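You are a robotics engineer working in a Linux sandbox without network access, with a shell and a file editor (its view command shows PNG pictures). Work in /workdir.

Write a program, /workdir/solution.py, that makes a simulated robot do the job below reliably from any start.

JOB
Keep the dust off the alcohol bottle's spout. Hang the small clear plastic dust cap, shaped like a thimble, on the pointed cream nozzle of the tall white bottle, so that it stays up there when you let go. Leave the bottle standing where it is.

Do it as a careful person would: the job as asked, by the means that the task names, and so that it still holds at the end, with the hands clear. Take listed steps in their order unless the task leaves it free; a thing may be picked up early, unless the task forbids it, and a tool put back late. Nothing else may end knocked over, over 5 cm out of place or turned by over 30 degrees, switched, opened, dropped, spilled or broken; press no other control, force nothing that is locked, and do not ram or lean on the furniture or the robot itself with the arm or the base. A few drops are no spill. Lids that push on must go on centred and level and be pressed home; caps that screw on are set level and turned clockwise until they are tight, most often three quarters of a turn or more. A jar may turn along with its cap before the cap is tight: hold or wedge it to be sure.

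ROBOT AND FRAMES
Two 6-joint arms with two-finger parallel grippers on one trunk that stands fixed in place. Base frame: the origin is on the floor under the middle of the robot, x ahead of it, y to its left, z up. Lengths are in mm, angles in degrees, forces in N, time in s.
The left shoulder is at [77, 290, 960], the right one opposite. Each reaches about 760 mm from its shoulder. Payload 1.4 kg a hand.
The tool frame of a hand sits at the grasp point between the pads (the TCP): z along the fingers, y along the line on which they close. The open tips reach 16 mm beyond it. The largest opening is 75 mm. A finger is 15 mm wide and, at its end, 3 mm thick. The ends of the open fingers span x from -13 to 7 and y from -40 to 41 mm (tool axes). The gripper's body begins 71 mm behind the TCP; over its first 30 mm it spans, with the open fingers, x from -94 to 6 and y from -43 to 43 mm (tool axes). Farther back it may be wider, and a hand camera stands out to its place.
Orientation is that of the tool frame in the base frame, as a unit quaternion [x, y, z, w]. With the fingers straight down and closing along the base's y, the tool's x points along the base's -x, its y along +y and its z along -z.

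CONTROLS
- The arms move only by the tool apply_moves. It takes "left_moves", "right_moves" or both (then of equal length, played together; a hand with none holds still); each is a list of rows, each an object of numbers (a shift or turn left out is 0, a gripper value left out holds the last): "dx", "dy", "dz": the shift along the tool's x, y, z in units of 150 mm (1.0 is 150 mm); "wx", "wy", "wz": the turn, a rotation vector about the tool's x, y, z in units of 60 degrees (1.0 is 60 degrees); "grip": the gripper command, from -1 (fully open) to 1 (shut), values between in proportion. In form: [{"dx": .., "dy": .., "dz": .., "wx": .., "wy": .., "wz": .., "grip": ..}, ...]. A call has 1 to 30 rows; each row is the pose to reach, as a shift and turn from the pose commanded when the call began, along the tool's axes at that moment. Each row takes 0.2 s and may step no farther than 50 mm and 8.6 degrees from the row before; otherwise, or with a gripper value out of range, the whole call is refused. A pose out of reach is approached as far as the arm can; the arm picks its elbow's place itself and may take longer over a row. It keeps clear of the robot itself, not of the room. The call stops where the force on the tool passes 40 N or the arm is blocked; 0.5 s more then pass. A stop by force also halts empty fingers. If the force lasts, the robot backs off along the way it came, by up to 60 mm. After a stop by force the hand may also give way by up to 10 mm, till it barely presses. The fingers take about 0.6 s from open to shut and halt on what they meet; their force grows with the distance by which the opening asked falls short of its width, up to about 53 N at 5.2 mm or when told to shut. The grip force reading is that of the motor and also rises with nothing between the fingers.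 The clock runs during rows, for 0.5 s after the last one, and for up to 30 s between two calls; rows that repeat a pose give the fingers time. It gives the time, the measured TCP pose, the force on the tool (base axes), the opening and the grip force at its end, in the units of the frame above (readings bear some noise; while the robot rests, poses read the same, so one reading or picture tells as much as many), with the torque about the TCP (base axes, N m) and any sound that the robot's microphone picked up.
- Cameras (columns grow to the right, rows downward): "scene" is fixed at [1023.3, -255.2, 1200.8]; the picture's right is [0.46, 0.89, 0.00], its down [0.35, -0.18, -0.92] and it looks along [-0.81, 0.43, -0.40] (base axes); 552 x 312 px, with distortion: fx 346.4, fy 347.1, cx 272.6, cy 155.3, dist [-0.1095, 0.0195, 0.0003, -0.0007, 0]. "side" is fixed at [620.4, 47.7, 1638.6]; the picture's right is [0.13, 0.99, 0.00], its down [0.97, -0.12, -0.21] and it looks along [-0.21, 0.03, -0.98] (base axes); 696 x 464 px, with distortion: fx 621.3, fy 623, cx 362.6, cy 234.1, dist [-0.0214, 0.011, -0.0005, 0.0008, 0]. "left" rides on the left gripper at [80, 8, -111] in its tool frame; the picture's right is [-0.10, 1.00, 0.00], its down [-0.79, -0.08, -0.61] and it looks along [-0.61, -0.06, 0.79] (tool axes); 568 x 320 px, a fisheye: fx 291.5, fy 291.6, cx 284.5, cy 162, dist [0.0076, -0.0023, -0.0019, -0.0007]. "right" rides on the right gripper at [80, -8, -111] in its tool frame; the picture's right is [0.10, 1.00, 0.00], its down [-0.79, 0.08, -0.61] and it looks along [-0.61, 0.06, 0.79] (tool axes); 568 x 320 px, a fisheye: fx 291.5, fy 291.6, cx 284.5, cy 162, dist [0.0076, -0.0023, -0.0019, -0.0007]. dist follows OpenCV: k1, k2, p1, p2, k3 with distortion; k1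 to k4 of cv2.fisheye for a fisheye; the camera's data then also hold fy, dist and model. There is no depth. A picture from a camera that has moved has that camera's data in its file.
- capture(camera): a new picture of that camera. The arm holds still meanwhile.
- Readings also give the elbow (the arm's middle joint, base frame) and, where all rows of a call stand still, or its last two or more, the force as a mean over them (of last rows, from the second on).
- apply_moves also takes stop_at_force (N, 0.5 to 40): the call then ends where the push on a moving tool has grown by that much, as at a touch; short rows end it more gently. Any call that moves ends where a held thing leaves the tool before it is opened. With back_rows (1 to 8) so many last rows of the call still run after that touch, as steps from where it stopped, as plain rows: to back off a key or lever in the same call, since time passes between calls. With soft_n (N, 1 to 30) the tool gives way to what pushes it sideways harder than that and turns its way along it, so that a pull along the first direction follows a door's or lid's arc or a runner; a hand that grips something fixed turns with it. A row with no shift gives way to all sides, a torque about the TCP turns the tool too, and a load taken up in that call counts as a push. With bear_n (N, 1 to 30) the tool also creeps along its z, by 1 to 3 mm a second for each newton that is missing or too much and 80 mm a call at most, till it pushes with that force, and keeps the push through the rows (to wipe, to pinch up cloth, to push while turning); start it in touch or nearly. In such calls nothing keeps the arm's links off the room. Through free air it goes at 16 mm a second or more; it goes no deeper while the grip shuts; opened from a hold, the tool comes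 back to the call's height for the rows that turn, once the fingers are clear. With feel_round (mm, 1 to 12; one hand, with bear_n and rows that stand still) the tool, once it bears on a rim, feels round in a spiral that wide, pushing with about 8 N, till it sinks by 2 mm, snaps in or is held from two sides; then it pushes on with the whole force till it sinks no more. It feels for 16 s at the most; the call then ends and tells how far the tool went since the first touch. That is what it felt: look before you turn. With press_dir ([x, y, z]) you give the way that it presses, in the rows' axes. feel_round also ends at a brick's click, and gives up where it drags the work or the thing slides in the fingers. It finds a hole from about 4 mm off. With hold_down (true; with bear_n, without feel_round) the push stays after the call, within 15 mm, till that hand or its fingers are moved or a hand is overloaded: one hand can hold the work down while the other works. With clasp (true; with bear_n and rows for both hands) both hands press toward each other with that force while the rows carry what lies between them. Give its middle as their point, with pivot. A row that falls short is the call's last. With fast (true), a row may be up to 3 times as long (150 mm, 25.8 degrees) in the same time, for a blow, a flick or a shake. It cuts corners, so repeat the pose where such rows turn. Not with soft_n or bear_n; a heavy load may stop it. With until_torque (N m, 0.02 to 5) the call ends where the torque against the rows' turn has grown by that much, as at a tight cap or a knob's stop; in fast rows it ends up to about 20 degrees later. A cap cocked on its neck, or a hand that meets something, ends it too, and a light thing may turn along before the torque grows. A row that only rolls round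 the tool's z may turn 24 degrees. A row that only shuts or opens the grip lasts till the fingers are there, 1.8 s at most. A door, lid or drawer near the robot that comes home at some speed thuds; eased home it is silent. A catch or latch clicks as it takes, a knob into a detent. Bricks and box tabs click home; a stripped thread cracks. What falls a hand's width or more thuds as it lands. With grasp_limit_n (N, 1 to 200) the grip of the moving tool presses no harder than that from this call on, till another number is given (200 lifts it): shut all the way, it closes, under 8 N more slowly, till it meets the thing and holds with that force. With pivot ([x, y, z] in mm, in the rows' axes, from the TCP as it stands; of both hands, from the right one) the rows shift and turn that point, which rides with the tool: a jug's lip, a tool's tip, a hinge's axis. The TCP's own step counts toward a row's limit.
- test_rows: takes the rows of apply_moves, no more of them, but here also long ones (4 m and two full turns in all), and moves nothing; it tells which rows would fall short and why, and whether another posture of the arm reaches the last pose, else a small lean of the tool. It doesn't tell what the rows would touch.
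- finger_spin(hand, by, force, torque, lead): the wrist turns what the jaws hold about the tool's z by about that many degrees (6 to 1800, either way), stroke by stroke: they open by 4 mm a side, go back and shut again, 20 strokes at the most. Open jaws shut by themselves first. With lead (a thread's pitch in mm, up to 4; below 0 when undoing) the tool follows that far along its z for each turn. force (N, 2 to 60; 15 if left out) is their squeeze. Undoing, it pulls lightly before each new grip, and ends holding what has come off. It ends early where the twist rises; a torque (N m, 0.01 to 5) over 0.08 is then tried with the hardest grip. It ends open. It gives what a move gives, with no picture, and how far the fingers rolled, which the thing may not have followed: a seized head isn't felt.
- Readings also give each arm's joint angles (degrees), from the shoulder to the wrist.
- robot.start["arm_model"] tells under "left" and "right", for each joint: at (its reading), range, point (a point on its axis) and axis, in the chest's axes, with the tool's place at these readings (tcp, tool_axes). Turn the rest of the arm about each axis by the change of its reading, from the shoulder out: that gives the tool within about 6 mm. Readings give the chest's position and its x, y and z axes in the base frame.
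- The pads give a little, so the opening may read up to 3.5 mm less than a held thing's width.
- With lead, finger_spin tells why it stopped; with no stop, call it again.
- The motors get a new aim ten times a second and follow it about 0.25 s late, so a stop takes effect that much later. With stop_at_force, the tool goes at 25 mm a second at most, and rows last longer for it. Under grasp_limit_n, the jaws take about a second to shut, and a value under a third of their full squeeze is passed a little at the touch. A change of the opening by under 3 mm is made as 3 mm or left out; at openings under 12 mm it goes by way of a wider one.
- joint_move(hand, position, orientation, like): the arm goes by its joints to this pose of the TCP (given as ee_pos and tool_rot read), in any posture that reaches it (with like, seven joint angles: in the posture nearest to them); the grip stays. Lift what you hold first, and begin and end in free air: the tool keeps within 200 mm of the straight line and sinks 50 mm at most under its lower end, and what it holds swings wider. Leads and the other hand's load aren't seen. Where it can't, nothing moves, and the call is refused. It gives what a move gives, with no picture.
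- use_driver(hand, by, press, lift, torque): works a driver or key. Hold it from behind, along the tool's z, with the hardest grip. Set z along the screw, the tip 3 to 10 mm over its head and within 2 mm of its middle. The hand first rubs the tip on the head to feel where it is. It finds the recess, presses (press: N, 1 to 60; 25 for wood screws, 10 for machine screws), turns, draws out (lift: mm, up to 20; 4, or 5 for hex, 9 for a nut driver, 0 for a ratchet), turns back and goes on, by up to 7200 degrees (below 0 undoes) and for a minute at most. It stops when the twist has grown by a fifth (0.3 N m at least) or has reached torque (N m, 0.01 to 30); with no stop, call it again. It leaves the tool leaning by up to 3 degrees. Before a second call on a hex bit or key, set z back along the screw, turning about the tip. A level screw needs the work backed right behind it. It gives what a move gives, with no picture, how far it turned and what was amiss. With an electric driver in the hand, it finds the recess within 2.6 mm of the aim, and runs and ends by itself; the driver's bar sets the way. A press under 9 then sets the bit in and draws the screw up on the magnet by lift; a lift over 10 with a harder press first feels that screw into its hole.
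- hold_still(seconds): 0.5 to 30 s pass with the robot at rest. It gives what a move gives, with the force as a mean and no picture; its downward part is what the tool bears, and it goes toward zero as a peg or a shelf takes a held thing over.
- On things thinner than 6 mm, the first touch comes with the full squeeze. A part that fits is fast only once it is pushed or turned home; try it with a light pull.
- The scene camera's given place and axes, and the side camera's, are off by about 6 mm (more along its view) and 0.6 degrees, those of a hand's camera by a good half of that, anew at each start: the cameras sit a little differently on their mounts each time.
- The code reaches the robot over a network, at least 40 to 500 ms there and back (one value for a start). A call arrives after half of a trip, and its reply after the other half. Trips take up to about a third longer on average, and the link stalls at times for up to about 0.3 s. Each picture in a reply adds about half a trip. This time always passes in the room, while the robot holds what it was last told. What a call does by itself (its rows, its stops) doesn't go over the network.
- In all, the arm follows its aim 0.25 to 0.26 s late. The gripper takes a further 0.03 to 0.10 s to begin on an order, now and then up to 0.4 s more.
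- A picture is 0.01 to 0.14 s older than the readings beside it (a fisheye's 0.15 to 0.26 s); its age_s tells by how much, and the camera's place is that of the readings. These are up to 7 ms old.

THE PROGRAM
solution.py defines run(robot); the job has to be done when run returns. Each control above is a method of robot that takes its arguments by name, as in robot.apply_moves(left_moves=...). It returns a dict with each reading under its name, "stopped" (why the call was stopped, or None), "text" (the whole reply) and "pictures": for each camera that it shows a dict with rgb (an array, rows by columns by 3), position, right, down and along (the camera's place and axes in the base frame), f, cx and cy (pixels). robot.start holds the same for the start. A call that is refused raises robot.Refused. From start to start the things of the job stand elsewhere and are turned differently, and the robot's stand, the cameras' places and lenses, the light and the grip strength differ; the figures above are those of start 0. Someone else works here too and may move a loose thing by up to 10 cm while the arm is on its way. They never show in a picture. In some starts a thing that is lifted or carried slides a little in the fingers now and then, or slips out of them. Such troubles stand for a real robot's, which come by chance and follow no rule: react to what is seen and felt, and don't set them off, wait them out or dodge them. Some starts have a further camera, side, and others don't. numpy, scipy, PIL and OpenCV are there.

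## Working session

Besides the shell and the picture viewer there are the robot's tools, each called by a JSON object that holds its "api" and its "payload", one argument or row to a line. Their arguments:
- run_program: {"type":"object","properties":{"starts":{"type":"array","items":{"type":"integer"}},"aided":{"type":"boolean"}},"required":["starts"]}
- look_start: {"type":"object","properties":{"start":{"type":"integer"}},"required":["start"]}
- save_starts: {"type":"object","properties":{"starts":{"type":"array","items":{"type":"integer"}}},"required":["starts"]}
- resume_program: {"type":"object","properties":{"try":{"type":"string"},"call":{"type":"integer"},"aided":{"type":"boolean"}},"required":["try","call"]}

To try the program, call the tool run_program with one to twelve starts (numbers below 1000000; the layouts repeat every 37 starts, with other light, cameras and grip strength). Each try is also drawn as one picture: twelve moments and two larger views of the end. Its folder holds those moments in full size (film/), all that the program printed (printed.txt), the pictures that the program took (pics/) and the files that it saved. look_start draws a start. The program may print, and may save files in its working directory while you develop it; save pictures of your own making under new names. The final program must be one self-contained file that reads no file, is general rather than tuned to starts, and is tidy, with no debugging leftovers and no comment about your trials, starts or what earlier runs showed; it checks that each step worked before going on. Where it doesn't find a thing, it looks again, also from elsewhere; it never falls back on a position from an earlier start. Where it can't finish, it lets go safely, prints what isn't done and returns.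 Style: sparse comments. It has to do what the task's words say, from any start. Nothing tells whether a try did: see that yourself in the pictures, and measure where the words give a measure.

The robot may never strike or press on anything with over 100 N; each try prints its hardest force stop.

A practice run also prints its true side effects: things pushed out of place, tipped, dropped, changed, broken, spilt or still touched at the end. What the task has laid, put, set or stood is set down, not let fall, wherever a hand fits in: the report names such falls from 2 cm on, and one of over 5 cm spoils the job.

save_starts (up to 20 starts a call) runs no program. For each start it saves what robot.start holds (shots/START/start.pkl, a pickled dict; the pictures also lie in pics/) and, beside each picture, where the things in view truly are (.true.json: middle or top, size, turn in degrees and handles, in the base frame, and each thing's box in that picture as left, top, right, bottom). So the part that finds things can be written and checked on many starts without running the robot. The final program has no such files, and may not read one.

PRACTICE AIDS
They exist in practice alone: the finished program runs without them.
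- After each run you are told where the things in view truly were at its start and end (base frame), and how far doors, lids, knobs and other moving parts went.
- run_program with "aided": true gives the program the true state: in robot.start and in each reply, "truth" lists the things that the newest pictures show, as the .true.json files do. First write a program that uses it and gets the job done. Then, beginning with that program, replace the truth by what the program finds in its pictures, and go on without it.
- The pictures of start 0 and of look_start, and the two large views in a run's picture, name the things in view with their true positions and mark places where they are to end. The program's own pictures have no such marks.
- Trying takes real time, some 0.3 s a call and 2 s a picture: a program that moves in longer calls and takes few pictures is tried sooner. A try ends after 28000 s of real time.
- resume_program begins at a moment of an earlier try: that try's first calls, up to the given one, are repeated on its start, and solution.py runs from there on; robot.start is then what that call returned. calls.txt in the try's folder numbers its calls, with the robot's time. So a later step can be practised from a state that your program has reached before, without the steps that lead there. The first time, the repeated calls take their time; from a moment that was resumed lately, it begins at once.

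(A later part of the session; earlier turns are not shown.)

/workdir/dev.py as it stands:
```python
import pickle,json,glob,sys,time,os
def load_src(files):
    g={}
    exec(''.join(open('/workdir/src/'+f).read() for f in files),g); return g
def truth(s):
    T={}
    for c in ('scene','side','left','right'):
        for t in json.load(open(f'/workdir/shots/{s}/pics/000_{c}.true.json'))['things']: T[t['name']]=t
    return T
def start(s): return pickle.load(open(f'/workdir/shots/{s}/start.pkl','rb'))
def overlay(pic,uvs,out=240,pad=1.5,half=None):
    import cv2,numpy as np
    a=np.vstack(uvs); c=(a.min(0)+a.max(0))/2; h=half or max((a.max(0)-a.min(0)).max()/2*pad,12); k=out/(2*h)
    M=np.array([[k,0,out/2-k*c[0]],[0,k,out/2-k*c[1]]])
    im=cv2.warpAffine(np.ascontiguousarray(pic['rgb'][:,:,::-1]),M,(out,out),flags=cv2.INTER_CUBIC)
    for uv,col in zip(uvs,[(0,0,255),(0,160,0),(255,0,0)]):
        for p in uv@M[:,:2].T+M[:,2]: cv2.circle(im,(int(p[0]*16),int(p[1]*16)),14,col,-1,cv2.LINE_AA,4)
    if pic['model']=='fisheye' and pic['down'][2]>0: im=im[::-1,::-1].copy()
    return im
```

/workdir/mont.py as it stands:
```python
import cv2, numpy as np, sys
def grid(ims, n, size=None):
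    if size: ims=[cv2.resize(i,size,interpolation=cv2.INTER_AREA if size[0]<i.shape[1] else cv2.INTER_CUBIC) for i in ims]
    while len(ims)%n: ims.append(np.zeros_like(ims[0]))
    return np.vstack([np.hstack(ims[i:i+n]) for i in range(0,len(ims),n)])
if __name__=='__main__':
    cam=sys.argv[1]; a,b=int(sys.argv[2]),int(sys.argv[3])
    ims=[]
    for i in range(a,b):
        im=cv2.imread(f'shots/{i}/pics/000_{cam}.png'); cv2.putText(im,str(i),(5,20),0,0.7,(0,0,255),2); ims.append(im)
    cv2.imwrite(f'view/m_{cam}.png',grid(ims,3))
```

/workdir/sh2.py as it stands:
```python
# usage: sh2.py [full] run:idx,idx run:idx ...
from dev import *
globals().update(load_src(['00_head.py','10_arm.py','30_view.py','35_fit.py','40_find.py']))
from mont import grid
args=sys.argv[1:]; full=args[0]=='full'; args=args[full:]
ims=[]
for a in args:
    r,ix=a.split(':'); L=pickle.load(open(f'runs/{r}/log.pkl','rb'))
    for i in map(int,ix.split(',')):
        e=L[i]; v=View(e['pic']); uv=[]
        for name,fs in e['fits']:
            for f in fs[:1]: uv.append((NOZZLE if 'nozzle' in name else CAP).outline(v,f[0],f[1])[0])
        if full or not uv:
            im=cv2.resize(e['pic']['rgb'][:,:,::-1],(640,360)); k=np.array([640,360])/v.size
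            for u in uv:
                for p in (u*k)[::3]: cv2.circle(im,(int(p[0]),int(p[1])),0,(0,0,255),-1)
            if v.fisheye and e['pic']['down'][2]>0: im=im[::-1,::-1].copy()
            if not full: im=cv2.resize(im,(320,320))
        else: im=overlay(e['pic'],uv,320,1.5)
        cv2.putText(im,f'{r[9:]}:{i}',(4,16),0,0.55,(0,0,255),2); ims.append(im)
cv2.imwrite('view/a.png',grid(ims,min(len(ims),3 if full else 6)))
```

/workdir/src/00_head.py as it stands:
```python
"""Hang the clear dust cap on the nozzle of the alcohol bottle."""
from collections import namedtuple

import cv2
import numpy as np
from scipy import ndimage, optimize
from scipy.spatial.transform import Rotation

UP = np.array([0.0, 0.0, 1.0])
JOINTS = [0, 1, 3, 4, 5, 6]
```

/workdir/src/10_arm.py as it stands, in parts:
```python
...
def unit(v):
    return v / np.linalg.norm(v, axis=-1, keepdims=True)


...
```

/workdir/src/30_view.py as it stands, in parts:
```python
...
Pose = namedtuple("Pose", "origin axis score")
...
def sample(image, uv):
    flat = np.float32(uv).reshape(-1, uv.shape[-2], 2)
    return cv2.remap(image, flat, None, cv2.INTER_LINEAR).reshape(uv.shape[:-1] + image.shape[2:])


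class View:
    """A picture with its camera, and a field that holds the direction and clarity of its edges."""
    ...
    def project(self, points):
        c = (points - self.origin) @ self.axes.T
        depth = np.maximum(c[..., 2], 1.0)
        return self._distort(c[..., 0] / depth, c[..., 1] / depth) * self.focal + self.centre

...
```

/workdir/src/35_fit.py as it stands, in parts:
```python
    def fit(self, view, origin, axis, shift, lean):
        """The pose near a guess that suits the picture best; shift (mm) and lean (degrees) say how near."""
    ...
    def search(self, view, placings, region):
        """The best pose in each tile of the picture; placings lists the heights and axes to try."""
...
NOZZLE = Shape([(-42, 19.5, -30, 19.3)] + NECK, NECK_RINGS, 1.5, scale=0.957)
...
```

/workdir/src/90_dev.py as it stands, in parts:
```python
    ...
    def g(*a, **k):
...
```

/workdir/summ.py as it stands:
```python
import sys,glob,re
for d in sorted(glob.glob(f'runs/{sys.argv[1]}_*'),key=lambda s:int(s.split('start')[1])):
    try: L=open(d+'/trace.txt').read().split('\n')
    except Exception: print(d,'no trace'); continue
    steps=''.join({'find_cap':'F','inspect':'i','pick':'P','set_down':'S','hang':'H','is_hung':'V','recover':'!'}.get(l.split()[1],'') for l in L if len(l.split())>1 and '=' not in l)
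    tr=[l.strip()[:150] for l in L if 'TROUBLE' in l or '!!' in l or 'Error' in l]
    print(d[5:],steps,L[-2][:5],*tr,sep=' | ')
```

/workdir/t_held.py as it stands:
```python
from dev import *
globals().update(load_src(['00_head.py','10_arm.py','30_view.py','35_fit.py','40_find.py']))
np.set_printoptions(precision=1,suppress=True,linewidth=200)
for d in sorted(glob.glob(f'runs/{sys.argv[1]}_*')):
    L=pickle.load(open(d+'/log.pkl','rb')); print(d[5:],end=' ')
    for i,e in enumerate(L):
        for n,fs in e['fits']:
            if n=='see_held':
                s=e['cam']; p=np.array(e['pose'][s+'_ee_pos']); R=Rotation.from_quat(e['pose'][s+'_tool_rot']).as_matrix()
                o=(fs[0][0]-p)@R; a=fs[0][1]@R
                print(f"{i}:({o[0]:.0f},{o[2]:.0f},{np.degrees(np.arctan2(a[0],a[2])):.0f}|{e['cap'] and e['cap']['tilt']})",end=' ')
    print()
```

{"api": "run_program", "payload": {
  "starts": [200,201,202,203,204,205,206,207,208,209]
}}

```text
start 200: the program ran to its end; ended at 120 s after 55 calls; force stops 0; side effects: none; picture: runs/013_start200/film.png
truly, at the start (base frame, mm): clear dust cap middle [537.0, -120.0, 761.0], turned -90.0 degrees; alcohol bottle cap middle [570.0, 0.0, 868.0], turned 137.0 degrees; stencil case middle [462.0, 150.0, 754.0], turned -90.0 degrees; plastic pry pick middle [495.0, 150.0, 753.0], turned -90.0 degrees; grey screwdriver middle [479.0, 243.0, 761.0], turned 125.0 degrees; flux syringe cap middle [479.0, 210.0, 762.0], turned 118.0 degrees; alcohol bottle middle [570.0, 0.0, 806.0], turned 137.0 degrees; earpiece speaker middle [504.0, 198.0, 754.0], turned -89.0 degrees; flux syringe middle [512.0, 228.0, 762.0], turned 118.0 degrees; phone battery middle [567.0, 170.0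, 760.0], turned -91.0 degrees; scrap shield middle [643.0, -303.0, 755.0], turned -120.0 degrees; opened phone middle [579.0, 168.0, 757.0], turned -91.0 degrees; scrap tin middle [655.0, -310.0, 768.0], turned -90.0 degrees; toothbrush middle [475.0, 317.0, 758.0], turned 129.0 degrees; steel dipping dish middle [655.0, -110.0, 764.0], turned -90.0 degrees; scrap shield middle [655.0, -324.0, 755.0], turned 0.0 degrees
truly, at the end (base frame, mm): clear dust cap middle [570.0, 0.0, 879.0], turned -171.0 degrees; alcohol bottle cap middle [570.0, 0.0, 868.0], turned 137.0 degrees; zoom knob middle [472.0, 627.0, 997.0], turned to 0.0 degrees (shut 0.0, open 270.0); soldering iron middle [421.0, 505.0, 764.0], turned 180.0 degrees; toothbrush middle [475.0, 317.0, 758.0], turned 129.0 degrees; phone main board middle [495.0, 462.0, 773.0], turned -64.0 degrees; grey screwdriver middle [479.0, 243.0, 761.0], turned 125.0 degrees; used wick piece middle [501.0, 286.0, 753.0], turned -90.0 degrees; board holder middle [510.0, 473.0, 769.0], turned -64.0 degrees; microscope head middle [512.0, 650.0, 1048.0], slid to -0.0 (shut -20.0, open 20.0); flux syringe cap middle [479.0, 210.0, 762.0], turned 118.0 degrees; holder jaw middle [522.0, 479.0, 771.0], slid to -0.1 (shut -3.0, open 8.0); solder wick spool middle [461.0, 555.0, 764.0], turned -90.0 degrees; crumpled tissue middle [550.0, 340.0, 760.0]; flux syringe middle [512.0, 228.0, 762.0], turned 118.0 degrees; soldering iron cord middle [441.0, 395.0, 687.0]
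truly, parts that move: zoom knob turns from 0 (shut) to 270 (open) degrees: 0 at the start, 0 to 0 on the way, 0 at the end; microscope head slides from -20 (shut) to 20 (open) mm: -0 at the start, -0 to -0 on the way, -0 at the end; holder jaw slides from -3 (shut) to 8 (open) mm: -0.1 at the start, -0.1 to -0.1 on the way, -0.1 at the end; plate temperature dial turns from 0 (shut) to 270 (open) degrees: 0 at the start, 0 to 0 on the way, 0 at the end; preheating plate switch turns from 0 (shut) to 44 (open) degrees: -0 at the start, -0 to -0 on the way, -0 at the end; ring light thumbscrew turns from 0 (shut) to 360 (open) degrees: -0 at the start, -0 to -0 on the way, -0 at the end; tweezers arm turns from 0 (shut) to 3 (open) degrees: -0 at the start, -0 to -0 on the way, -0 at the end
The cap is on the nozzle.

start 201: the program ran to its end; ended at 109 s after 57 calls; force stops 0; side effects: none; picture: runs/013_start201/film.png
truly, at the start (base frame, mm): clear dust cap middle [537.0, -20.0, 761.0], turned -90.0 degrees; alcohol bottle cap middle [476.0, 135.0, 868.0], turned -100.0 degrees; alcohol bottle middle [476.0, 135.0, 806.0], turned -100.0 degrees; stencil case middle [462.0, 250.0, 754.0], turned -90.0 degrees; plastic pry pick middle [495.0, 250.0, 753.0], turned -90.0 degrees; flux syringe cap middle [479.0, 310.0, 762.0], turned 118.0 degrees; grey screwdriver middle [479.0, 343.0, 761.0], turned 125.0 degrees; earpiece speaker middle [504.0, 298.0, 754.0], turned -89.0 degrees; flux syringe middle [512.0, 328.0, 762.0], turned 118.0 degrees; phone battery middle [567.0, 270.0, 760.0], turned -91.0 degrees; opened phone middle [579.0, 268.0, 757.0], turned -91.0 degrees; toothbrush middle [475.0, 417.0, 758.0], turned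 129.0 degrees; flex cable middle [583.0, 339.0, 755.0], turned -90.0 degrees; charging board middle [577.0, 364.0, 754.0], turned -90.0 degrees; marker pen middle [653.0, 222.0, 757.0], turned -1.0 degrees; steel spatula middle [558.0, 407.0, 755.0], turned 128.0 degrees
truly, at the end (base frame, mm): clear dust cap middle [476.0, 135.0, 879.0], turned -138.0 degrees; alcohol bottle cap middle [476.0, 135.0, 868.0], turned -100.0 degrees; grey screwdriver middle [479.0, 343.0, 761.0], turned 125.0 degrees; toothbrush middle [475.0, 417.0, 758.0], turned 129.0 degrees; flux syringe cap middle [479.0, 310.0, 762.0], turned 118.0 degrees; stencil case middle [462.0, 250.0, 754.0], turned -90.0 degrees; flux syringe middle [512.0, 328.0, 762.0], turned 118.0 degrees; earpiece speaker middle [504.0, 298.0, 754.0], turned -89.0 degrees; plastic pry pick middle [495.0, 250.0, 753.0], turned -90.0 degrees; soldering iron middle [421.0, 605.0, 764.0], turned 180.0 degrees; alcohol bottle middle [476.0, 135.0, 806.0], turned -100.0 degrees; crumpled tissue middle [550.0, 440.0, 760.0]; steel spatula middle [558.0, 407.0, 755.0], turned 128.0 degrees; phone main board middle [495.0, 562.0, 773.0], turned -64.0 degrees; charging board middle [577.0, 364.0, 754.0], turned -90.0 degrees; ring light thumbscrew middle [489.0, 707.0, 971.0], turned to -0.0 degrees (shut 0.0, open 360.0)
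truly, parts that move: ring light thumbscrew turns from 0 (shut) to 360 (open) degrees: -0 at the start, -0 to -0 on the way, -0 at the end; plate temperature dial turns from 0 (shut) to 270 (open) degrees: 0 at the start, 0 to 0 on the way, 0 at the end; preheating plate switch turns from 0 (shut) to 44 (open) degrees: -0 at the start, -0 to -0 on the way, -0 at the end
The cap is on the nozzle.

start 202: the program ran to its end; ended at 121 s after 58 calls; force stops 0; side effects: none; picture: runs/013_start202/film.png
truly, at the start (base frame, mm): clear dust cap middle [587.0, -70.0, 761.0], turned -90.0 degrees; alcohol bottle cap middle [516.0, 77.0, 868.0], turned 119.0 degrees; alcohol bottle middle [516.0, 77.0, 806.0], turned 119.0 degrees; stencil case middle [512.0, 200.0, 754.0], turned -90.0 degrees; grey screwdriver middle [529.0, 293.0, 761.0], turned 125.0 degrees; flux syringe cap middle [529.0, 260.0, 762.0], turned 118.0 degrees; plastic pry pick middle [545.0, 200.0, 753.0], turned -90.0 degrees; earpiece speaker middle [554.0, 248.0, 754.0], turned -89.0 degrees; flux syringe middle [562.0, 278.0, 762.0], turned 118.0 degrees; phone battery middle [617.0, 220.0, 760.0], turned -91.0 degrees; used wick piece middle [551.0, 336.0, 753.0], turned -90.0 degrees; toothbrush middle [525.0, 367.0, 758.0], turned 129.0 degrees; opened phone middle [629.0, 218.0, 757.0], turned -91.0 degrees; flex cable middle [633.0, 289.0, 755.0], turned -90.0 degrees; charging board middle [627.0, 314.0, 754.0], turned -90.0 degrees; steel spatula middle [608.0, 357.0, 755.0], turned 128.0 degrees
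truly, at the end (base frame, mm): clear dust cap middle [515.0, 77.0, 879.0], turned -156.0 degrees; alcohol bottle cap middle [516.0, 77.0, 868.0], turned 119.0 degrees; grey screwdriver middle [529.0, 293.0, 761.0], turned 125.0 degrees; toothbrush middle [525.0, 367.0, 758.0], turned 129.0 degrees; soldering iron middle [471.0, 555.0, 764.0], turned 180.0 degrees; flux syringe cap middle [529.0, 260.0, 762.0], turned 118.0 degrees; used wick piece middle [551.0, 336.0, 753.0], turned -90.0 degrees; ring light thumbscrew middle [539.0, 657.0, 971.0], turned to -0.0 degrees (shut 0.0, open 360.0); stencil case middle [512.0, 200.0, 754.0], turned -90.0 degrees; flux syringe middle [562.0, 278.0, 762.0], turned 118.0 degrees; zoom knob middle [522.0, 677.0, 997.0], turned to 0.0 degrees (shut 0.0, open 270.0); phone main board middle [545.0, 512.0, 773.0], turned -64.0 degrees; earpiece speaker middle [554.0, 248.0, 754.0], turned -89.0 degrees; board holder middle [560.0, 523.0, 769.0], turned -64.0 degrees; soldering iron cord middle [491.0, 445.0, 687.0]; crumpled tissue middle [600.0, 390.0, 760.0]
truly, parts that move: ring light thumbscrew turns from 0 (shut) to 360 (open) degrees: -0 at the start, -0 to -0 on the way, -0 at the end; zoom knob turns from 0 (shut) to 270 (open) degrees: 0 at the start, 0 to 0 on the way, 0 at the end; plate temperature dial turns from 0 (shut) to 270 (open) degrees: 0 at the start, 0 to 0 on the way, 0 at the end; preheating plate switch turns from 0 (shut) to 44 (open) degrees: -0 at the start, -0 to -0 on the way, -0 at the end
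The cap is on the nozzle.

start 203: the program ran to its end; ended at 136 s after 59 calls; force stops 0; side effects: none; picture: runs/013_start203/film.png
truly, at the start (base frame, mm): clear dust cap middle [537.0, -70.0, 761.0], turned -90.0 degrees; alcohol bottle cap middle [542.0, 109.0, 868.0], turned 53.0 degrees; stencil case middle [462.0, 200.0, 754.0], turned -90.0 degrees; grey screwdriver middle [478.0, 293.0, 761.0], turned 125.0 degrees; flux syringe cap middle [479.0, 260.0, 762.0], turned 118.0 degrees; plastic pry pick middle [495.0, 200.0, 753.0], turned -90.0 degrees; alcohol bottle middle [542.0, 109.0, 806.0], turned 53.0 degrees; earpiece speaker middle [504.0, 248.0, 754.0], turned -89.0 degrees; flux syringe middle [512.0, 278.0, 762.0], turned 118.0 degrees; toothbrush middle [475.0, 367.0, 758.0], turned 129.0 degrees; phone battery middle [567.0, 220.0, 760.0], turned -91.0 degrees; opened phone middle [579.0, 218.0, 757.0], turned -91.0 degrees; flex cable middle [583.0, 289.0, 755.0], turned -90.0 degrees; steel spatula middle [558.0, 357.0, 755.0], turned 128.0 degrees; charging board middle [577.0, 314.0, 754.0], turned -90.0 degrees; crumpled tissue middle [550.0, 390.0, 760.0]
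truly, at the end (base frame, mm): clear dust cap middle [541.0, 109.0, 879.0], turned -143.0 degrees; alcohol bottle cap middle [542.0, 109.0, 868.0], turned 54.0 degrees; toothbrush middle [475.0, 367.0, 758.0], turned 129.0 degrees; grey screwdriver middle [478.0, 293.0, 761.0], turned 125.0 degrees; flux syringe cap middle [479.0, 260.0, 762.0], turned 118.0 degrees; used wick piece middle [501.0, 336.0, 753.0], turned -90.0 degrees; soldering iron middle [421.0, 555.0, 764.0], turned 180.0 degrees; flux syringe middle [512.0, 278.0, 762.0], turned 118.0 degrees; ring light thumbscrew middle [488.0, 657.0, 971.0], turned to -0.0 degrees (shut 0.0, open 360.0); phone main board middle [495.0, 512.0, 773.0], turned -64.0 degrees; stencil case middle [462.0, 200.0, 754.0], turned -90.0 degrees; zoom knob middle [472.0, 677.0, 997.0], turned to 0.0 degrees (shut 0.0, open 270.0); earpiece speaker middle [504.0, 248.0, 754.0], turned -89.0 degrees; crumpled tissue middle [550.0, 390.0, 760.0]; board holder middle [510.0, 523.0, 769.0], turned -64.0 degrees; steel spatula middle [558.0, 357.0, 755.0], turned 128.0 degrees
truly, parts that move: ring light thumbscrew turns from 0 (shut) to 360 (open) degrees: -0 at the start, -0 to -0 on the way, -0 at the end; zoom knob turns from 0 (shut) to 270 (open) degrees: 0 at the start, 0 to 0 on the way, 0 at the end; plate temperature dial turns from 0 (shut) to 270 (open) degrees: 0 at the start, 0 to 0 on the way, 0 at the end; preheating plate switch turns from 0 (shut) to 44 (open) degrees: -0 at the start, -0 to -0 on the way, -0 at the end; tweezers arm turns from 0 (shut) to 3 (open) degrees: -0 at the start, -0 to -0 on the way, -0 at the end
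The cap is on the nozzle.

start 204: the program ran to its end; ended at 121 s after 63 calls; force stops 0; side effects: none; picture: runs/013_start204/film.png
truly, at the start (base frame, mm): clear dust cap middle [587.0, -120.0, 761.0], turned -90.0 degrees; alcohol bottle cap middle [656.0, 68.0, 868.0], turned 132.0 degrees; stencil case middle [512.0, 150.0, 754.0], turned -90.0 degrees; grey screwdriver middle [529.0, 243.0, 761.0], turned 125.0 degrees; flux syringe cap middle [529.0, 210.0, 762.0], turned 118.0 degrees; plastic pry pick middle [545.0, 150.0, 753.0], turned -90.0 degrees; earpiece speaker middle [554.0, 198.0, 754.0], turned -89.0 degrees; flux syringe middle [562.0, 228.0, 762.0], turned 118.0 degrees; toothbrush middle [525.0, 317.0, 758.0], turned 129.0 degrees; used wick piece middle [551.0, 286.0, 753.0], turned -90.0 degrees; phone battery middle [617.0, 170.0, 760.0], turned -91.0 degrees; alcohol bottle middle [656.0, 68.0, 806.0], turned 132.0 degrees
truly, at the end (base frame, mm): clear dust cap middle [657.0, 68.0, 879.0], turned -161.0 degrees; alcohol bottle cap middle [656.0, 68.0, 868.0], turned 132.0 degrees; soldering iron middle [471.0, 505.0, 764.0], turned 180.0 degrees; toothbrush middle [525.0, 317.0, 758.0], turned 129.0 degrees; grey screwdriver middle [529.0, 243.0, 761.0], turned 125.0 degrees; phone main board middle [545.0, 462.0, 773.0], turned -64.0 degrees; used wick piece middle [551.0, 286.0, 753.0], turned -90.0 degrees; flux syringe cap middle [529.0, 210.0, 762.0], turned 118.0 degrees; board holder middle [560.0, 473.0, 769.0], turned -64.0 degrees; soldering iron cord middle [491.0, 395.0, 687.0]; flux syringe middle [562.0, 228.0, 762.0], turned 118.0 degrees; crumpled tissue middle [600.0,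 340.0, 760.0]; stencil case middle [512.0, 150.0, 754.0], turned -90.0 degrees; earpiece speaker middle [554.0, 198.0, 754.0], turned -89.0 degrees; steel spatula middle [608.0, 307.0, 755.0], turned 128.0 degrees; plastic pry pick middle [545.0, 150.0, 753.0], turned -90.0 degrees
truly, parts that move: ring light thumbscrew turns from 0 (shut) to 360 (open) degrees: -0 at the start, -0 to -0 on the way, -0 at the end; zoom knob turns from 0 (shut) to 270 (open) degrees: 0 at the start, 0 to 0 on the way, 0 at the end; microscope head slides from -20 (shut) to 20 (open) mm: -0 at the start, -0 to -0 on the way, -0 at the end; plate temperature dial turns from 0 (shut) to 270 (open) degrees: 0 at the start, 0 to 0 on the way, 0 at the end; preheating plate switch turns from 0 (shut) to 44 (open) degrees: -0 at the start, -0 to -0 on the way, -0 at the end; tweezers arm turns from 0 (shut) to 3 (open) degrees: -0 at the start, -0 to -0 on the way, -0 at the end
The cap is on the nozzle.

start 205: the program ran to its end; ended at 134 s after 56 calls; force stops 0; side effects: none; picture: runs/013_start205/film.png
truly, at the start (base frame, mm): clear dust cap middle [587.0, -70.0, 761.0], turned -90.0 degrees; alcohol bottle cap middle [553.0, 40.0, 868.0], turned -67.0 degrees; alcohol bottle middle [553.0, 40.0, 806.0], turned -67.0 degrees; stencil case middle [512.0, 200.0, 754.0], turned -90.0 degrees; plastic pry pick middle [545.0, 200.0, 753.0], turned -90.0 degrees; grey screwdriver middle [529.0, 293.0, 761.0], turned 125.0 degrees; earpiece speaker middle [554.0, 248.0, 754.0], turned -89.0 degrees; flux syringe middle [562.0, 278.0, 762.0], turned 118.0 degrees
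truly, at the end (base frame, mm): clear dust cap middle [553.0, 40.0, 879.0], turned -168.0 degrees; alcohol bottle cap middle [553.0, 40.0, 868.0], turned -67.0 degrees; toothbrush middle [525.0, 367.0, 758.0], turned 129.0 degrees; grey screwdriver middle [529.0, 293.0, 761.0], turned 125.0 degrees; soldering iron middle [471.0, 555.0, 764.0], turned 180.0 degrees; flux syringe cap middle [529.0, 260.0, 762.0], turned 118.0 degrees; used wick piece middle [551.0, 336.0, 753.0], turned -90.0 degrees; ring light thumbscrew middle [539.0, 657.0, 971.0], turned to -0.0 degrees (shut 0.0, open 360.0); zoom knob middle [522.0, 677.0, 997.0], turned to 0.0 degrees (shut 0.0, open 270.0); phone main board middle [545.0, 512.0, 773.0], turned -64.0 degrees; stencil case middle [512.0, 200.0, 754.0], turned -90.0 degrees; flux syringe middle [562.0, 278.0, 762.0], turned 118.0 degrees; earpiece speaker middle [554.0, 248.0, 754.0], turned -89.0 degrees; board holder middle [560.0, 523.0, 769.0], turned -64.0 degrees; soldering iron cord middle [491.0, 445.0, 687.0]; crumpled tissue middle [600.0, 390.0, 760.0]
truly, parts that move: ring light thumbscrew turns from 0 (shut) to 360 (open) degrees: -0 at the start, -0 to -0 on the way, -0 at the end; zoom knob turns from 0 (shut) to 270 (open) degrees: 0 at the start, 0 to 0 on the way, 0 at the end; plate temperature dial turns from 0 (shut) to 270 (open) degrees: 0 at the start, 0 to 0 on the way, 0 at the end; preheating plate switch turns from 0 (shut) to 44 (open) degrees: -0 at the start, -0 to -0 on the way, -0 at the end; tweezers arm turns from 0 (shut) to 3 (open) degrees: -0 at the start, -0 to -0 on the way, -0 at the end
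The cap is on the nozzle.

start 206: the program ran to its end; ended at 162 s after 66 calls; force stops 0; side effects: none; picture: runs/013_start206/film.png
truly, at the start (base frame, mm): clear dust cap middle [637.0, -20.0, 761.0], turned -90.0 degrees; alcohol bottle cap middle [601.0, 130.0, 868.0], turned 169.0 degrees; alcohol bottle middle [601.0, 130.0, 806.0], turned 169.0 degrees; stencil case middle [562.0, 250.0, 754.0], turned -90.0 degrees; grey screwdriver middle [579.0, 343.0, 761.0], turned 125.0 degrees; flux syringe cap middle [579.0, 310.0, 762.0], turned 118.0 degrees; plastic pry pick middle [595.0, 250.0, 753.0], turned -90.0 degrees; earpiece speaker middle [604.0, 298.0, 754.0], turned -89.0 degrees; flux syringe middle [612.0, 328.0, 762.0], turned 118.0 degrees
truly, at the end (base frame, mm): clear dust cap middle [601.0, 130.0, 879.0], turned -150.0 degrees; alcohol bottle cap middle [601.0, 130.0, 868.0], turned 169.0 degrees; grey screwdriver middle [579.0, 343.0, 761.0], turned 125.0 degrees; flux syringe cap middle [579.0, 310.0, 762.0], turned 118.0 degrees; toothbrush middle [575.0, 417.0, 758.0], turned 129.0 degrees; stencil case middle [562.0, 250.0, 754.0], turned -90.0 degrees; used wick piece middle [601.0, 386.0, 753.0], turned -90.0 degrees; flux syringe middle [612.0, 328.0, 762.0], turned 118.0 degrees; earpiece speaker middle [604.0, 298.0, 754.0], turned -89.0 degrees; plastic pry pick middle [595.0, 250.0, 753.0], turned -90.0 degrees; soldering iron middle [521.0, 605.0, 764.0], turned 180.0 degrees; soldering iron cord middle [541.0, 495.0, 687.0]; alcohol bottle middle [601.0, 130.0, 806.0], turned 169.0 degrees; phone main board middle [595.0, 562.0, 773.0], turned -64.0 degrees; crumpled tissue middle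 [650.0, 440.0, 760.0]; steel spatula middle [658.0, 407.0, 755.0], turned 128.0 degrees
truly, parts that move: plate temperature dial turns from 0 (shut) to 270 (open) degrees: 0 at the start, 0 to 0 on the way, 0 at the end; preheating plate switch turns from 0 (shut) to 44 (open) degrees: -0 at the start, -0 to -0 on the way, -0 at the end; tweezers arm turns from 0 (shut) to 3 (open) degrees: -0 at the start, -0 to -0 on the way, -0 at the end
Trying again: the nozzle is not where it was.
The cap is on the nozzle.

start 207: the program ran to its end; ended at 114 s after 59 calls; force stops 0; side effects: none; picture: runs/013_start207/film.png
truly, at the start (base frame, mm): clear dust cap middle [587.0, -20.0, 761.0], turned -90.0 degrees; alcohol bottle cap middle [621.0, 97.0, 868.0], turned 62.0 degrees; stencil case middle [512.0, 250.0, 754.0], turned -90.0 degrees; plastic pry pick middle [545.0, 250.0, 753.0], turned -90.0 degrees; grey screwdriver middle [528.0, 343.0, 761.0], turned 125.0 degrees; alcohol bottle middle [621.0, 97.0, 806.0], turned 62.0 degrees; earpiece speaker middle [554.0, 298.0, 754.0], turned -89.0 degrees; flux syringe middle [562.0, 328.0, 762.0], turned 118.0 degrees; phone battery middle [617.0, 270.0, 760.0], turned -91.0 degrees; opened phone middle [629.0, 268.0, 757.0], turned -91.0 degrees; toothbrush middle [525.0, 417.0, 758.0], turned 129.0 degrees
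truly, at the end (base frame, mm): clear dust cap middle [621.0, 97.0, 879.0], turned -163.0 degrees; alcohol bottle cap middle [621.0, 97.0, 868.0], turned 62.0 degrees; grey screwdriver middle [528.0, 343.0, 761.0], turned 125.0 degrees; toothbrush middle [525.0, 417.0, 758.0], turned 129.0 degrees; flux syringe cap middle [529.0, 310.0, 762.0], turned 118.0 degrees; stencil case middle [512.0, 250.0, 754.0], turned -90.0 degrees; used wick piece middle [551.0, 386.0, 753.0], turned -90.0 degrees; flux syringe middle [562.0, 328.0, 762.0], turned 118.0 degrees; earpiece speaker middle [554.0, 298.0, 754.0], turned -89.0 degrees; plastic pry pick middle [545.0, 250.0, 753.0], turned -90.0 degrees; soldering iron middle [471.0, 605.0, 764.0], turned 180.0 degrees; phone main board middle [545.0, 562.0, 773.0], turned -64.0 degrees; crumpled tissue middle [600.0, 440.0, 760.0]; steel spatula middle [608.0, 407.0, 755.0], turned 128.0 degrees; soldering iron cord middle [491.0, 495.0, 687.0]; board holder middle [560.0, 573.0, 769.0], turned -64.0 degrees
truly, parts that move: ring light thumbscrew turns from 0 (shut) to 360 (open) degrees: -0 at the start, -0 to -0 on the way, -0 at the end; zoom knob turns from 0 (shut) to 270 (open) degrees: 0 at the start, 0 to 0 on the way, 0 at the end; plate temperature dial turns from 0 (shut) to 270 (open) degrees: 0 at the start, 0 to 0 on the way, 0 at the end; preheating plate switch turns from 0 (shut) to 44 (open) degrees: -0 at the start, -0 to -0 on the way, -0 at the end; tweezers arm turns from 0 (shut) to 3 (open) degrees: -0 at the start, -0 to -0 on the way, -0 at the end
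The cap is on the nozzle.

start 208: the program ran to its end; ended at 127 s after 60 calls; force stops 0; side effects: none; picture: runs/013_start208/film.png
truly, at the start (base frame, mm): clear dust cap middle [587.0, -120.0, 761.0], turned -90.0 degrees; alcohol bottle cap middle [650.0, 55.0, 868.0], turned 14.0 degrees; stencil case middle [512.0, 150.0, 754.0], turned -90.0 degrees; grey screwdriver middle [529.0, 243.0, 761.0], turned 125.0 degrees; flux syringe cap middle [529.0, 210.0, 762.0], turned 118.0 degrees; plastic pry pick middle [545.0, 150.0, 753.0], turned -90.0 degrees; earpiece speaker middle [554.0, 198.0, 754.0], turned -89.0 degrees; flux syringe middle [562.0, 228.0, 762.0], turned 118.0 degrees; toothbrush middle [525.0, 317.0, 758.0], turned 129.0 degrees
truly, at the end (base frame, mm): clear dust cap middle [650.0, 54.0, 879.0], turned 165.0 degrees; alcohol bottle cap middle [650.0, 55.0, 868.0], turned 14.0 degrees; soldering iron middle [471.0, 505.0, 764.0], turned 180.0 degrees; toothbrush middle [525.0, 317.0, 758.0], turned 129.0 degrees; grey screwdriver middle [529.0, 243.0, 761.0], turned 125.0 degrees; phone main board middle [545.0, 462.0, 773.0], turned -64.0 degrees; used wick piece middle [551.0, 286.0, 753.0], turned -90.0 degrees; board holder middle [560.0, 473.0, 769.0], turned -64.0 degrees; flux syringe cap middle [529.0, 210.0, 762.0], turned 118.0 degrees; solder wick spool middle [511.0, 555.0, 764.0], turned -90.0 degrees; holder jaw middle [572.0, 479.0, 771.0], slid to -0.1 (shut -3.0, open 8.0); soldering iron cord middle [491.0, 395.0, 687.0]; flux syringe middle [562.0, 228.0, 762.0], turned 118.0 degrees; crumpled tissue middle [600.0, 340.0, 760.0]; stencil case middle [512.0, 150.0, 754.0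], turned -90.0 degrees; earpiece speaker middle [554.0, 198.0, 754.0], turned -89.0 degrees
truly, parts that move: zoom knob turns from 0 (shut) to 270 (open) degrees: 0 at the start, 0 to 0 on the way, 0 at the end; ring light thumbscrew turns from 0 (shut) to 360 (open) degrees: -0 at the start, -0 to -0 on the way, -0 at the end; microscope head slides from -20 (shut) to 20 (open) mm: -0 at the start, -0 to -0 on the way, -0 at the end; holder jaw slides from -3 (shut) to 8 (open) mm: -0.1 at the start, -0.1 to -0.1 on the way, -0.1 at the end; plate temperature dial turns from 0 (shut) to 270 (open) degrees: 0 at the start, 0 to 0 on the way, 0 at the end; preheating plate switch turns from 0 (shut) to 44 (open) degrees: -0 at the start, -0 to -0 on the way, -0 at the end; tweezers arm turns from 0 (shut) to 3 (open) degrees: -0 at the start, -0 to -0 on the way, -0 at the end
The cap is on the nozzle.

start 209: the program ran to its end; ended at 159 s after 71 calls; force stops 0; side effects: none; picture: runs/013_start209/film.png
truly, at the start (base frame, mm): clear dust cap middle [587.0, -70.0, 761.0], turned -90.0 degrees; alcohol bottle cap middle [618.0, 106.0, 868.0], turned 94.0 degrees; stencil case middle [512.0, 200.0, 754.0], turned -90.0 degrees; grey screwdriver middle [529.0, 293.0, 761.0], turned 125.0 degrees; flux syringe cap middle [529.0, 260.0, 762.0], turned 118.0 degrees; plastic pry pick middle [545.0, 200.0, 753.0], turned -90.0 degrees; alcohol bottle middle [618.0, 106.0, 806.0], turned 94.0 degrees; flux syringe middle [562.0, 278.0, 762.0], turned 118.0 degrees; toothbrush middle [525.0, 367.0, 758.0], turned 129.0 degrees; phone battery middle [617.0, 220.0, 760.0], turned -91.0 degrees; opened phone middle [629.0, 218.0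, 757.0], turned -91.0 degrees; flex cable middle [633.0, 289.0, 755.0], turned -90.0 degrees
truly, at the end (base frame, mm): clear dust cap middle [618.0, 106.0, 879.0], turned 58.0 degrees; alcohol bottle cap middle [618.0, 106.0, 868.0], turned 94.0 degrees; toothbrush middle [525.0, 367.0, 758.0], turned 129.0 degrees; grey screwdriver middle [529.0, 293.0, 761.0], turned 125.0 degrees; soldering iron middle [471.0, 555.0, 764.0], turned 180.0 degrees; flux syringe cap middle [529.0, 260.0, 762.0], turned 118.0 degrees; used wick piece middle [551.0, 336.0, 753.0], turned -90.0 degrees; zoom knob middle [522.0, 677.0, 997.0], turned to 0.0 degrees (shut 0.0, open 270.0); phone main board middle [545.0, 512.0, 773.0], turned -64.0 degrees; stencil case middle [512.0, 200.0, 754.0], turned -90.0 degrees; flux syringe middle [562.0, 278.0, 762.0], turned 118.0 degrees; earpiece speaker middle [554.0, 248.0, 754.0], turned -89.0 degrees; board holder middle [560.0, 523.0, 769.0], turned -64.0 degrees; soldering iron cord middle [491.0, 445.0, 687.0]; crumpled tissue middle [600.0, 390.0, 760.0]; plastic pry pick middle [545.0, 200.0, 753.0], turned -90.0 degrees
truly, parts that move: ring light thumbscrew turns from 0 (shut) to 360 (open) degrees: -0 at the start, -0 to -0 on the way, -0 at the end; zoom knob turns from 0 (shut) to 270 (open) degrees: 0 at the start, 0 to 0 on the way, 0 at the end; holder jaw slides from -3 (shut) to 8 (open) mm: -0.1 at the start, -0.1 to -0.1 on the way, -0.1 at the end; plate temperature dial turns from 0 (shut) to 270 (open) degrees: 0 at the start, 0 to 0 on the way, 0 at the end; preheating plate switch turns from 0 (shut) to 44 (open) degrees: -0 at the start, -0 to -0 on the way, -0 at the end; tweezers arm turns from 0 (shut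) to 3 (open) degrees: -0 at the start, -0 to -0 on the way, -0 at the end
Trying again: the cap is not where it was.
The cap is on the nozzle.
```

```bash
cd /workdir; export OMP_NUM_THREADS=1; python summ.py 013 | cut -c1-200; python t_held.py 013 | sed 's/|None//g'; sed 's/T cap None bot None//' runs/013_start209/trace.txt | cut -c1-170 | sed -n 10,62p
```

```text
013_start200 | FiPSPHV |   115
013_start201 | FiPSPHV |   104
013_start202 | FiPSPHV |   116
013_start203 | FiPSPHV |   130
013_start204 | FiPSPHV |   116
013_start205 | FiPSPHV |   128
013_start206 | FiPSPH!HV |   157 | 117      TROUBLE the nozzle is not where it was
013_start207 | FiPSPHV |   110
013_start208 | FiPSPHV |   122
013_start209 | FiPSP!FiPHV |   154 | 68    TROUBLE the cap is not where it was
013_start200 9:(-1,15,-33) 15:(-0,13,46) 16:(-0,12,46) 17:(-0,13,46) 18:(-0,13,46) 19:(-0,13,46) 20:(-1,12,46) 
013_start201 10:(0,12,-43) 16:(4,13,46) 17:(3,13,46) 18:(3,13,46) 19:(4,13,46) 20:(3,13,46) 21:(3,13,46) 
013_start202 9:(1,14,-45) 15:(4,13,43) 16:(3,12,43) 17:(4,13,43) 18:(5,13,43) 19:(4,13,43) 20:(4,13,43) 21:(5,13,43) 
013_start203 9:(-1,13,-44) 15:(4,12,45) 16:(4,11,45) 17:(4,12,45) 18:(4,12,45) 19:(4,12,45) 20:(4,11,45) 21:(4,12,45) 
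013_start204 10:(-1,14,-44) 16:(6,14,45) 17:(5,14,45) 18:(4,13,45) 19:(5,13,45) 20:(4,13,45) 21:(4,13,45) 
013_start205 9:(-3,13,-43) 15:(1,13,46) 16:(0,13,46) 17:(1,13,46) 18:(1,13,46) 19:(0,12,46) 20:(1,13,46) 21:(1,13,46) 
013_start206 9:(1,12,-43) 15:(3,13,44) 20:(1,12,44) 21:(2,13,44) 22:(2,13,44) 23:(2,13,44) 24:(2,13,44) 25:(3,14,44) 
013_start207 9:(0,13,-44) 16:(3,9,47) 17:(3,9,47) 18:(3,9,47) 19:(3,9,47) 20:(4,9,47) 21:(3,9,47) 
013_start208 9:(-1,11,-44) 16:(3,12,46) 17:(3,11,46) 18:(3,12,46) 19:(2,11,46) 20:(2,11,46) 21:(2,11,46) 22:(2,11,46) 
013_start209 9:(0,13,-43) 21:(2,14,47) 22:(2,14,47) 23:(2,14,47) 24:(2,14,47) 25:(2,14,47) 26:(2,14,47) 
   11      caps_in = Pose([582.4 -75.9 762.1] [1.0, 0.03, 0.02] 1.07) Pose([711.2 -36.2 766.6] [-0.44, 0.89, -0.13] 0.63) Pose([670.7  19.5 755.4] [-0.56, 0.82, 0.07] 0.5
   11    inspect = True
   11  [4 side]   
   11  bottle_in = Pose([619.1 108.2 850. ] [-0.0, -0.0, 1.0] 0.89)
   11  pick 
   17    [5 right] [528.8, -78.9, 824.4] 48.1 
   17    caps_in = Pose([581.8 -71.9 755.5] [1.0, 0.02, -0.02] 0.98) Pose([610.5 -62.4 774.4] [-0.18, 0.98, -0.0] 0.64) Pose([666.2  14.7 767.9] [0.34, -0.94, -0.05] 0.62
   22      [6 right] [556.3, -72.0, 784.0] 48.1 
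   22    track = Pose([584.6 -70.6 756. ] [1.0, 0.02, 0.03] 0.90)
   26      [7 right] [575.1, -71.2, 764.3] 48.1 
   26    track = Pose([584.7 -68.5 755.7] [1.0, 0.02, 0.01] 0.88)
   32  [8 side]   
   32  bottle_in = Pose([615.9 107.2 856.2] [-0.0, -0.01, 1.0] 0.88)
   32  [9 right] [536.7, -72.1, 814.8] 20.5 
   32  see_held = Pose([546.1 -70.3 805.8] [1.0, 0.02, 0.01] 0.71)
   32  set_down Plan(0.94 right [ 581.2 -137.5  777.1] h128 t-38)
   54  [10 side]   
   54  bottle_in = Pose([617.8 107.9 852.8] [0.0, -0.0, 1.0] 0.88)
   54  pick 
   68    [11 left] [546.5, -108.1, 847.7] 48.1 
   68    caps_in = Pose([ 584.9 -136.7  762. ] [-0.76, 0.65, -0.09] 0.72) Pose([ 656.9 -199.1  767. ] [0.6, 0.8, -0.01] 0.63) Pose([ 641.7 -206.3  769.4] [-0.73, -0.67, 0
   68    TROUBLE the cap is not where it was
   68  recover 
   72  [12 side]   
   72  bottle_in = Pose([617.4 107.7 853.1] [-0.0, -0.0, 1.0] 0.88)
   72  find_cap 
   78    [13 side]   
   78    [14 scene]   
   78    caps_in = Pose([ 569.4 -135.3  781.4] [0.02, -0.01, -1.0] 0.96) Pose([542.4 201.  751.7] [-0.1, 0.97, 0.2] 0.94) Pose([497.1 199.6 752.3] [-0.13, 0.97, 0.2] 0.75
   78    caps_in = Pose([ 597.3 -153.7  788.1] [-0.03, 0.02, -1.0] 1.25) Pose([520.2 180.8 770.9] [0.9, 0.34, -0.27] 0.78) Pose([790.9  59.2 790.3] [-0.98, -0.12, 0.15] 0
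   78    inspect 
   88      [15 left] [536.5, -102.3, 852.9] 48.1 
   88      caps_in = Pose([ 572.8 -125.1  760.6] [-0.06, -0.0, -1.0] 1.39) Pose([ 727.2 -152.8  770. ] [0.86, -0.41, -0.31] 0.84) Pose([ 668.1 -205.6  767. ] [0.61, 0.8, 
   88    inspect = True
   88  [16 side]   
   88  bottle_in = Pose([616.4 107.4 855.4] [-0.0, -0.0, 1.0] 0.89)
   88  pick 
   92    [17 left] [531.7, -94.7, 830.2] 48.1 
   92    caps_in = Pose([ 576.5 -124.2  758.9] [-0.07, -0.01, -1.0] 1.27) Pose([ 651.6 -210.5  768.4] [-0.72, -0.69, 0.07] 0.56)
  101      [18 left] [559.4, -110.4, 790.7] 48.1 
  101    track = Pose([ 578.7 -126.5  759.2] [-0.05, -0.02, -1.0] 1.02)
  112      [19 left] [576.2, -122.0, 771.3] 48.1 
  112    track = Pose([ 581.8 -127.5  759.4] [-0.06, -0.03, -1.0] 0.90)
  118  [20 side]   
  118  bottle_in = Pose([617.3 107.8 853.3] [-0.0, -0.0, 1.0] 0.88)
  118  [21 left] [542.0, -95.2, 813.8] 19.8 
  118  see_held = Pose([548.6 -99.4 802.3] [-0.04, 0.03, -1.0] 0.92)
  118  hang 
  124      [22 left] [535.6, 131.5, 940.8] 19.8 
  124    face_nozzle = view Pose([609.9 113.8 847.9] [0.07, 0.03, 1.0] 0.74)
  124    see_held = Pose([543.6 130.1 929.6] [-0.04, 0.01, -1.0] 0.80)
  136    [23 left] [583.7, 122.2, 917.0] 19.8 
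  136    see_held = Pose([591.7 120.4 905.8] [-0.02, 0.0, -1.0] 0.77)
```

```bash
cd /workdir; sed 's/T cap None bot None//' runs/013_start206/trace.txt | cut -c1-170 | grep -B14 -A12 TROUBLE
```

```text
   89    caps_in = Pose([566.9 -66.1 780.6] [0.02, -0.08, -1.0] 1.33) Pose([591.6 -89.7 773.7] [-0.71, 0.7, -0.02] 0.73) Pose([548.2 -50.5 772.1] [0.75, -0.66, -0.01] 0.2
   95      [12 left] [548.2, -52.7, 812.5] 48.0 
   95    track = Pose([566.6 -64.7 777.8] [0.01, -0.08, -1.0] 1.07)
  100      [13 left] [560.8, -60.1, 786.1] 48.0 
  100    track = Pose([567.1 -65.1 776.5] [0.01, -0.08, -1.0] 1.04)
  107  [14 side]   
  107  bottle_in = Pose([599.7 131.6 860.4] [-0.01, -0.0, 1.0] 0.88)
  107  [15 left] [531.7, -38.1, 835.5] 20.6 
  107  see_held = Pose([538.9 -41.4 824.3] [0.02, -0.07, -1.0] 0.86)
  107  hang 
  113      [16 left] [521.6, 151.6, 944.1] 20.6 
  113      [17 side]   
  113      bottle_in = Pose([600.  132.5 859. ] [-0.01, 0.0, 1.0] 0.88)
  117      [18 left] [521.3, 152.0, 943.6] 20.6 
  117      TROUBLE the nozzle is not where it was
  117  recover 
  121  [19 side]   
  121  bottle_in = Pose([600.4 134.3 854.7] [-0.01, 0.01, 1.0] 0.88)
  121  [20 left] [521.6, 151.1, 988.7] 20.6 
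  121  see_held = Pose([529.4 150.7 978.9] [-0.02, -0.0, -1.0] 0.60)
  121  hang 
  125      [21 left] [523.2, 151.5, 953.8] 20.6 
  125    face_nozzle = view Pose([603.8 127.8 872.5] [0.04, 0.04, 1.0] 0.76)
  125    see_held = Pose([531.1 151.3 943. ] [0.01, -0.01, -1.0] 0.60)
  134    [22 left] [576.9, 135.6, 942.9] 20.6 
  134    see_held = Pose([584.2 134.1 932.1] [-0.0, -0.0, -1.0] 0.63)
  134    see_nozzle = Pose([603.7 123.2 871. ] [0.01, 0.05, 1.0] 0.89)
```

```bash
cd /workdir; export OMP_NUM_THREADS=1; python sh2.py full 013_start209:11,13,15 013_start206:16,18,21; grep -h face_nozzle runs/013*/trace.txt runs/012*/trace.txt | awk '{print $NF}' | tr -d ')' | sort | tr '\n' ' '
```

```text
0.63 0.64 0.65 0.66 0.67 0.68 0.70 0.72 0.73 0.73 0.74 0.74 0.74 0.75 0.76 0.77 0.77 0.77 0.78 0.78 0.78 0.79 0.80 0.80 0.80 0.81 0.81 0.82 0.82 0.82 0.82 0.82 0.82 0.83 0.83 0.83 0.83 0.83 0.85 0.85 0.86 0.86 0.88 0.88 0.89 0.90 0.90 0.91 0.93 0.94 
```

View /workdir/view/a.png

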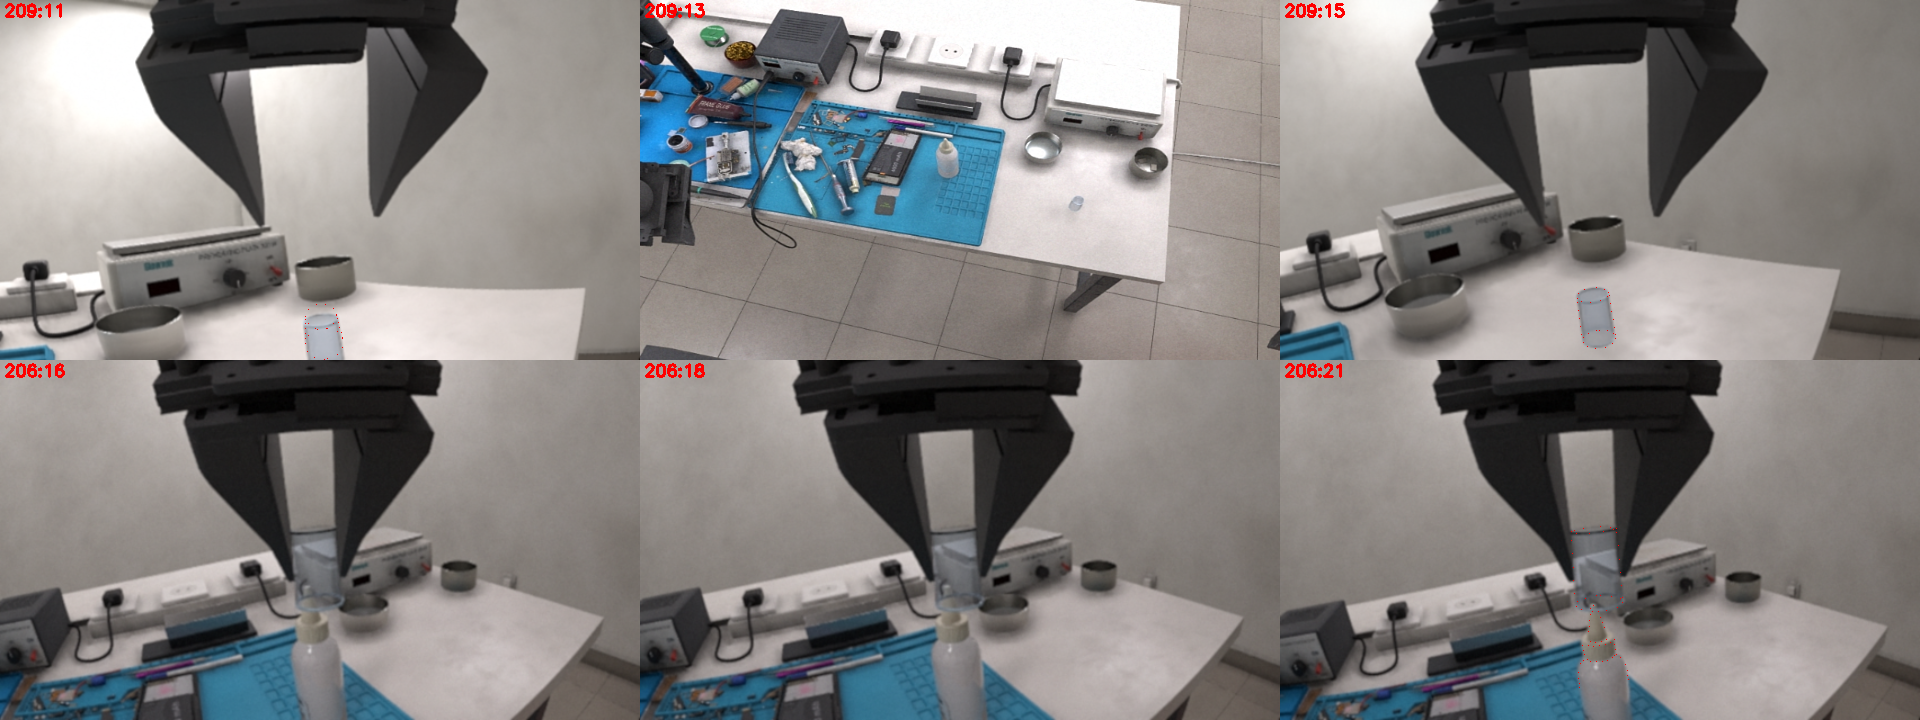

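```bash
cd /workdir; export OMP_NUM_THREADS=1; cat > t_marg.py <<'E'
from dev import *
import re
G=load_src(['00_head.py','10_arm.py','30_view.py','35_fit.py','40_find.py']); globals().update(G)
np.set_printoptions(precision=2,suppress=True,linewidth=200)
T={};
for d in sorted(glob.glob('runs/01[123]_*')):
    first=None
    for l in open(d+'/trace.txt'):
        m=re.search(r'\[\d+ (\w+)\]',l)
        if m: cam=m.group(1)
        m=re.search(r'bottle_in = Pose\(\[(.*?)\].* ([\d.]+)\)',l)
        if m:
            p=np.array(m.group(1).split(),float); first=p if first is None else first
            T.setdefault((cam,np.linalg.norm((p-first)[:2])<30),[]).append(float(m.group(2)))
for k in sorted(T): print(k,len(T[k]),np.percentile(T[k],[0,5,50,95,100]))
F=[];P=[]
rng=np.random.default_rng(1)
def cream(v,n):
    across=unit(np.cross(n.axis,n.origin-v.origin))
    def col(hs,xs):
        h,x=(g.reshape(-1,1) for g in np.meshgrid(hs,xs)); c=np.log((sample(v.colour,v.project(n.origin+h*n.axis+x*across))+.05)/(v.white+.05))
        return np.median(c,0)
    c=col(range(-13,-7),(-4,0,4)); b=col(range(-42,-32),(-8,0,8))
    return [c.mean(),c[0]-c[2],b.mean(),b[0]-b[2]]
for d in sorted(glob.glob('runs/013_*')+glob.glob('runs/012_*')):
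    L=pickle.load(open(d+'/log.pkl','rb'))
    for e in [e for e in L[:45] if 'face_nozzle' in dict(e['fits'])][:2]:
        v=View(e['pic']); n=Pose(*dict(e['fits'])['face_nozzle'][0]); P.append([n.score]+cream(v,n))
        for k in (-110,-70,70,110):
            f=NOZZLE.fit(v,n.origin+k*v.axes[0]+rng.normal(size=3)*8,UP,[22,12,30],4)
            if np.linalg.norm(v.project(f.origin)-v.project(n.origin))>15: F.append([f.score]+cream(v,f))
print('true',np.percentile(P,[0,5,50,95,100],axis=0).T,sep='\n'); F=np.array(F); print('false',len(F),F[np.argsort(-F[:,0])[:6]],sep='\n')
E
time python t_marg.py
```

```text
('scene', np.False_) 3 [0.64 0.67 0.9  1.01 1.02]
('scene', np.True_) 20 [0.76 0.8  0.93 1.03 1.04]
('side', np.False_) 22 [0.41 0.43 0.51 0.68 0.68]
('side', np.True_) 330 [0.52 0.8  0.96 1.07 1.11]
true
[[ 0.63  0.65  0.8   0.91  0.94]
 [-0.81 -0.73 -0.52 -0.38 -0.36]
 [ 0.01  0.02  0.07  0.14  0.16]
 [-0.48 -0.47 -0.33 -0.23 -0.22]
 [-0.04 -0.04 -0.03 -0.01 -0.01]]
false
128
[[ 0.54 -0.76  0.03 -0.23  0.01]
 [ 0.53 -0.74  0.04 -0.21  0.01]
 [ 0.53 -0.76  0.03 -0.19  0.01]
 [ 0.52 -0.75  0.03 -0.2   0.01]
 [ 0.52 -0.78  0.04 -0.25  0.01]
 [ 0.5  -0.83  0.03 -0.24  0.02]]
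real	0m44.989s
user	0m39.896s
sys	0m5.271s
```

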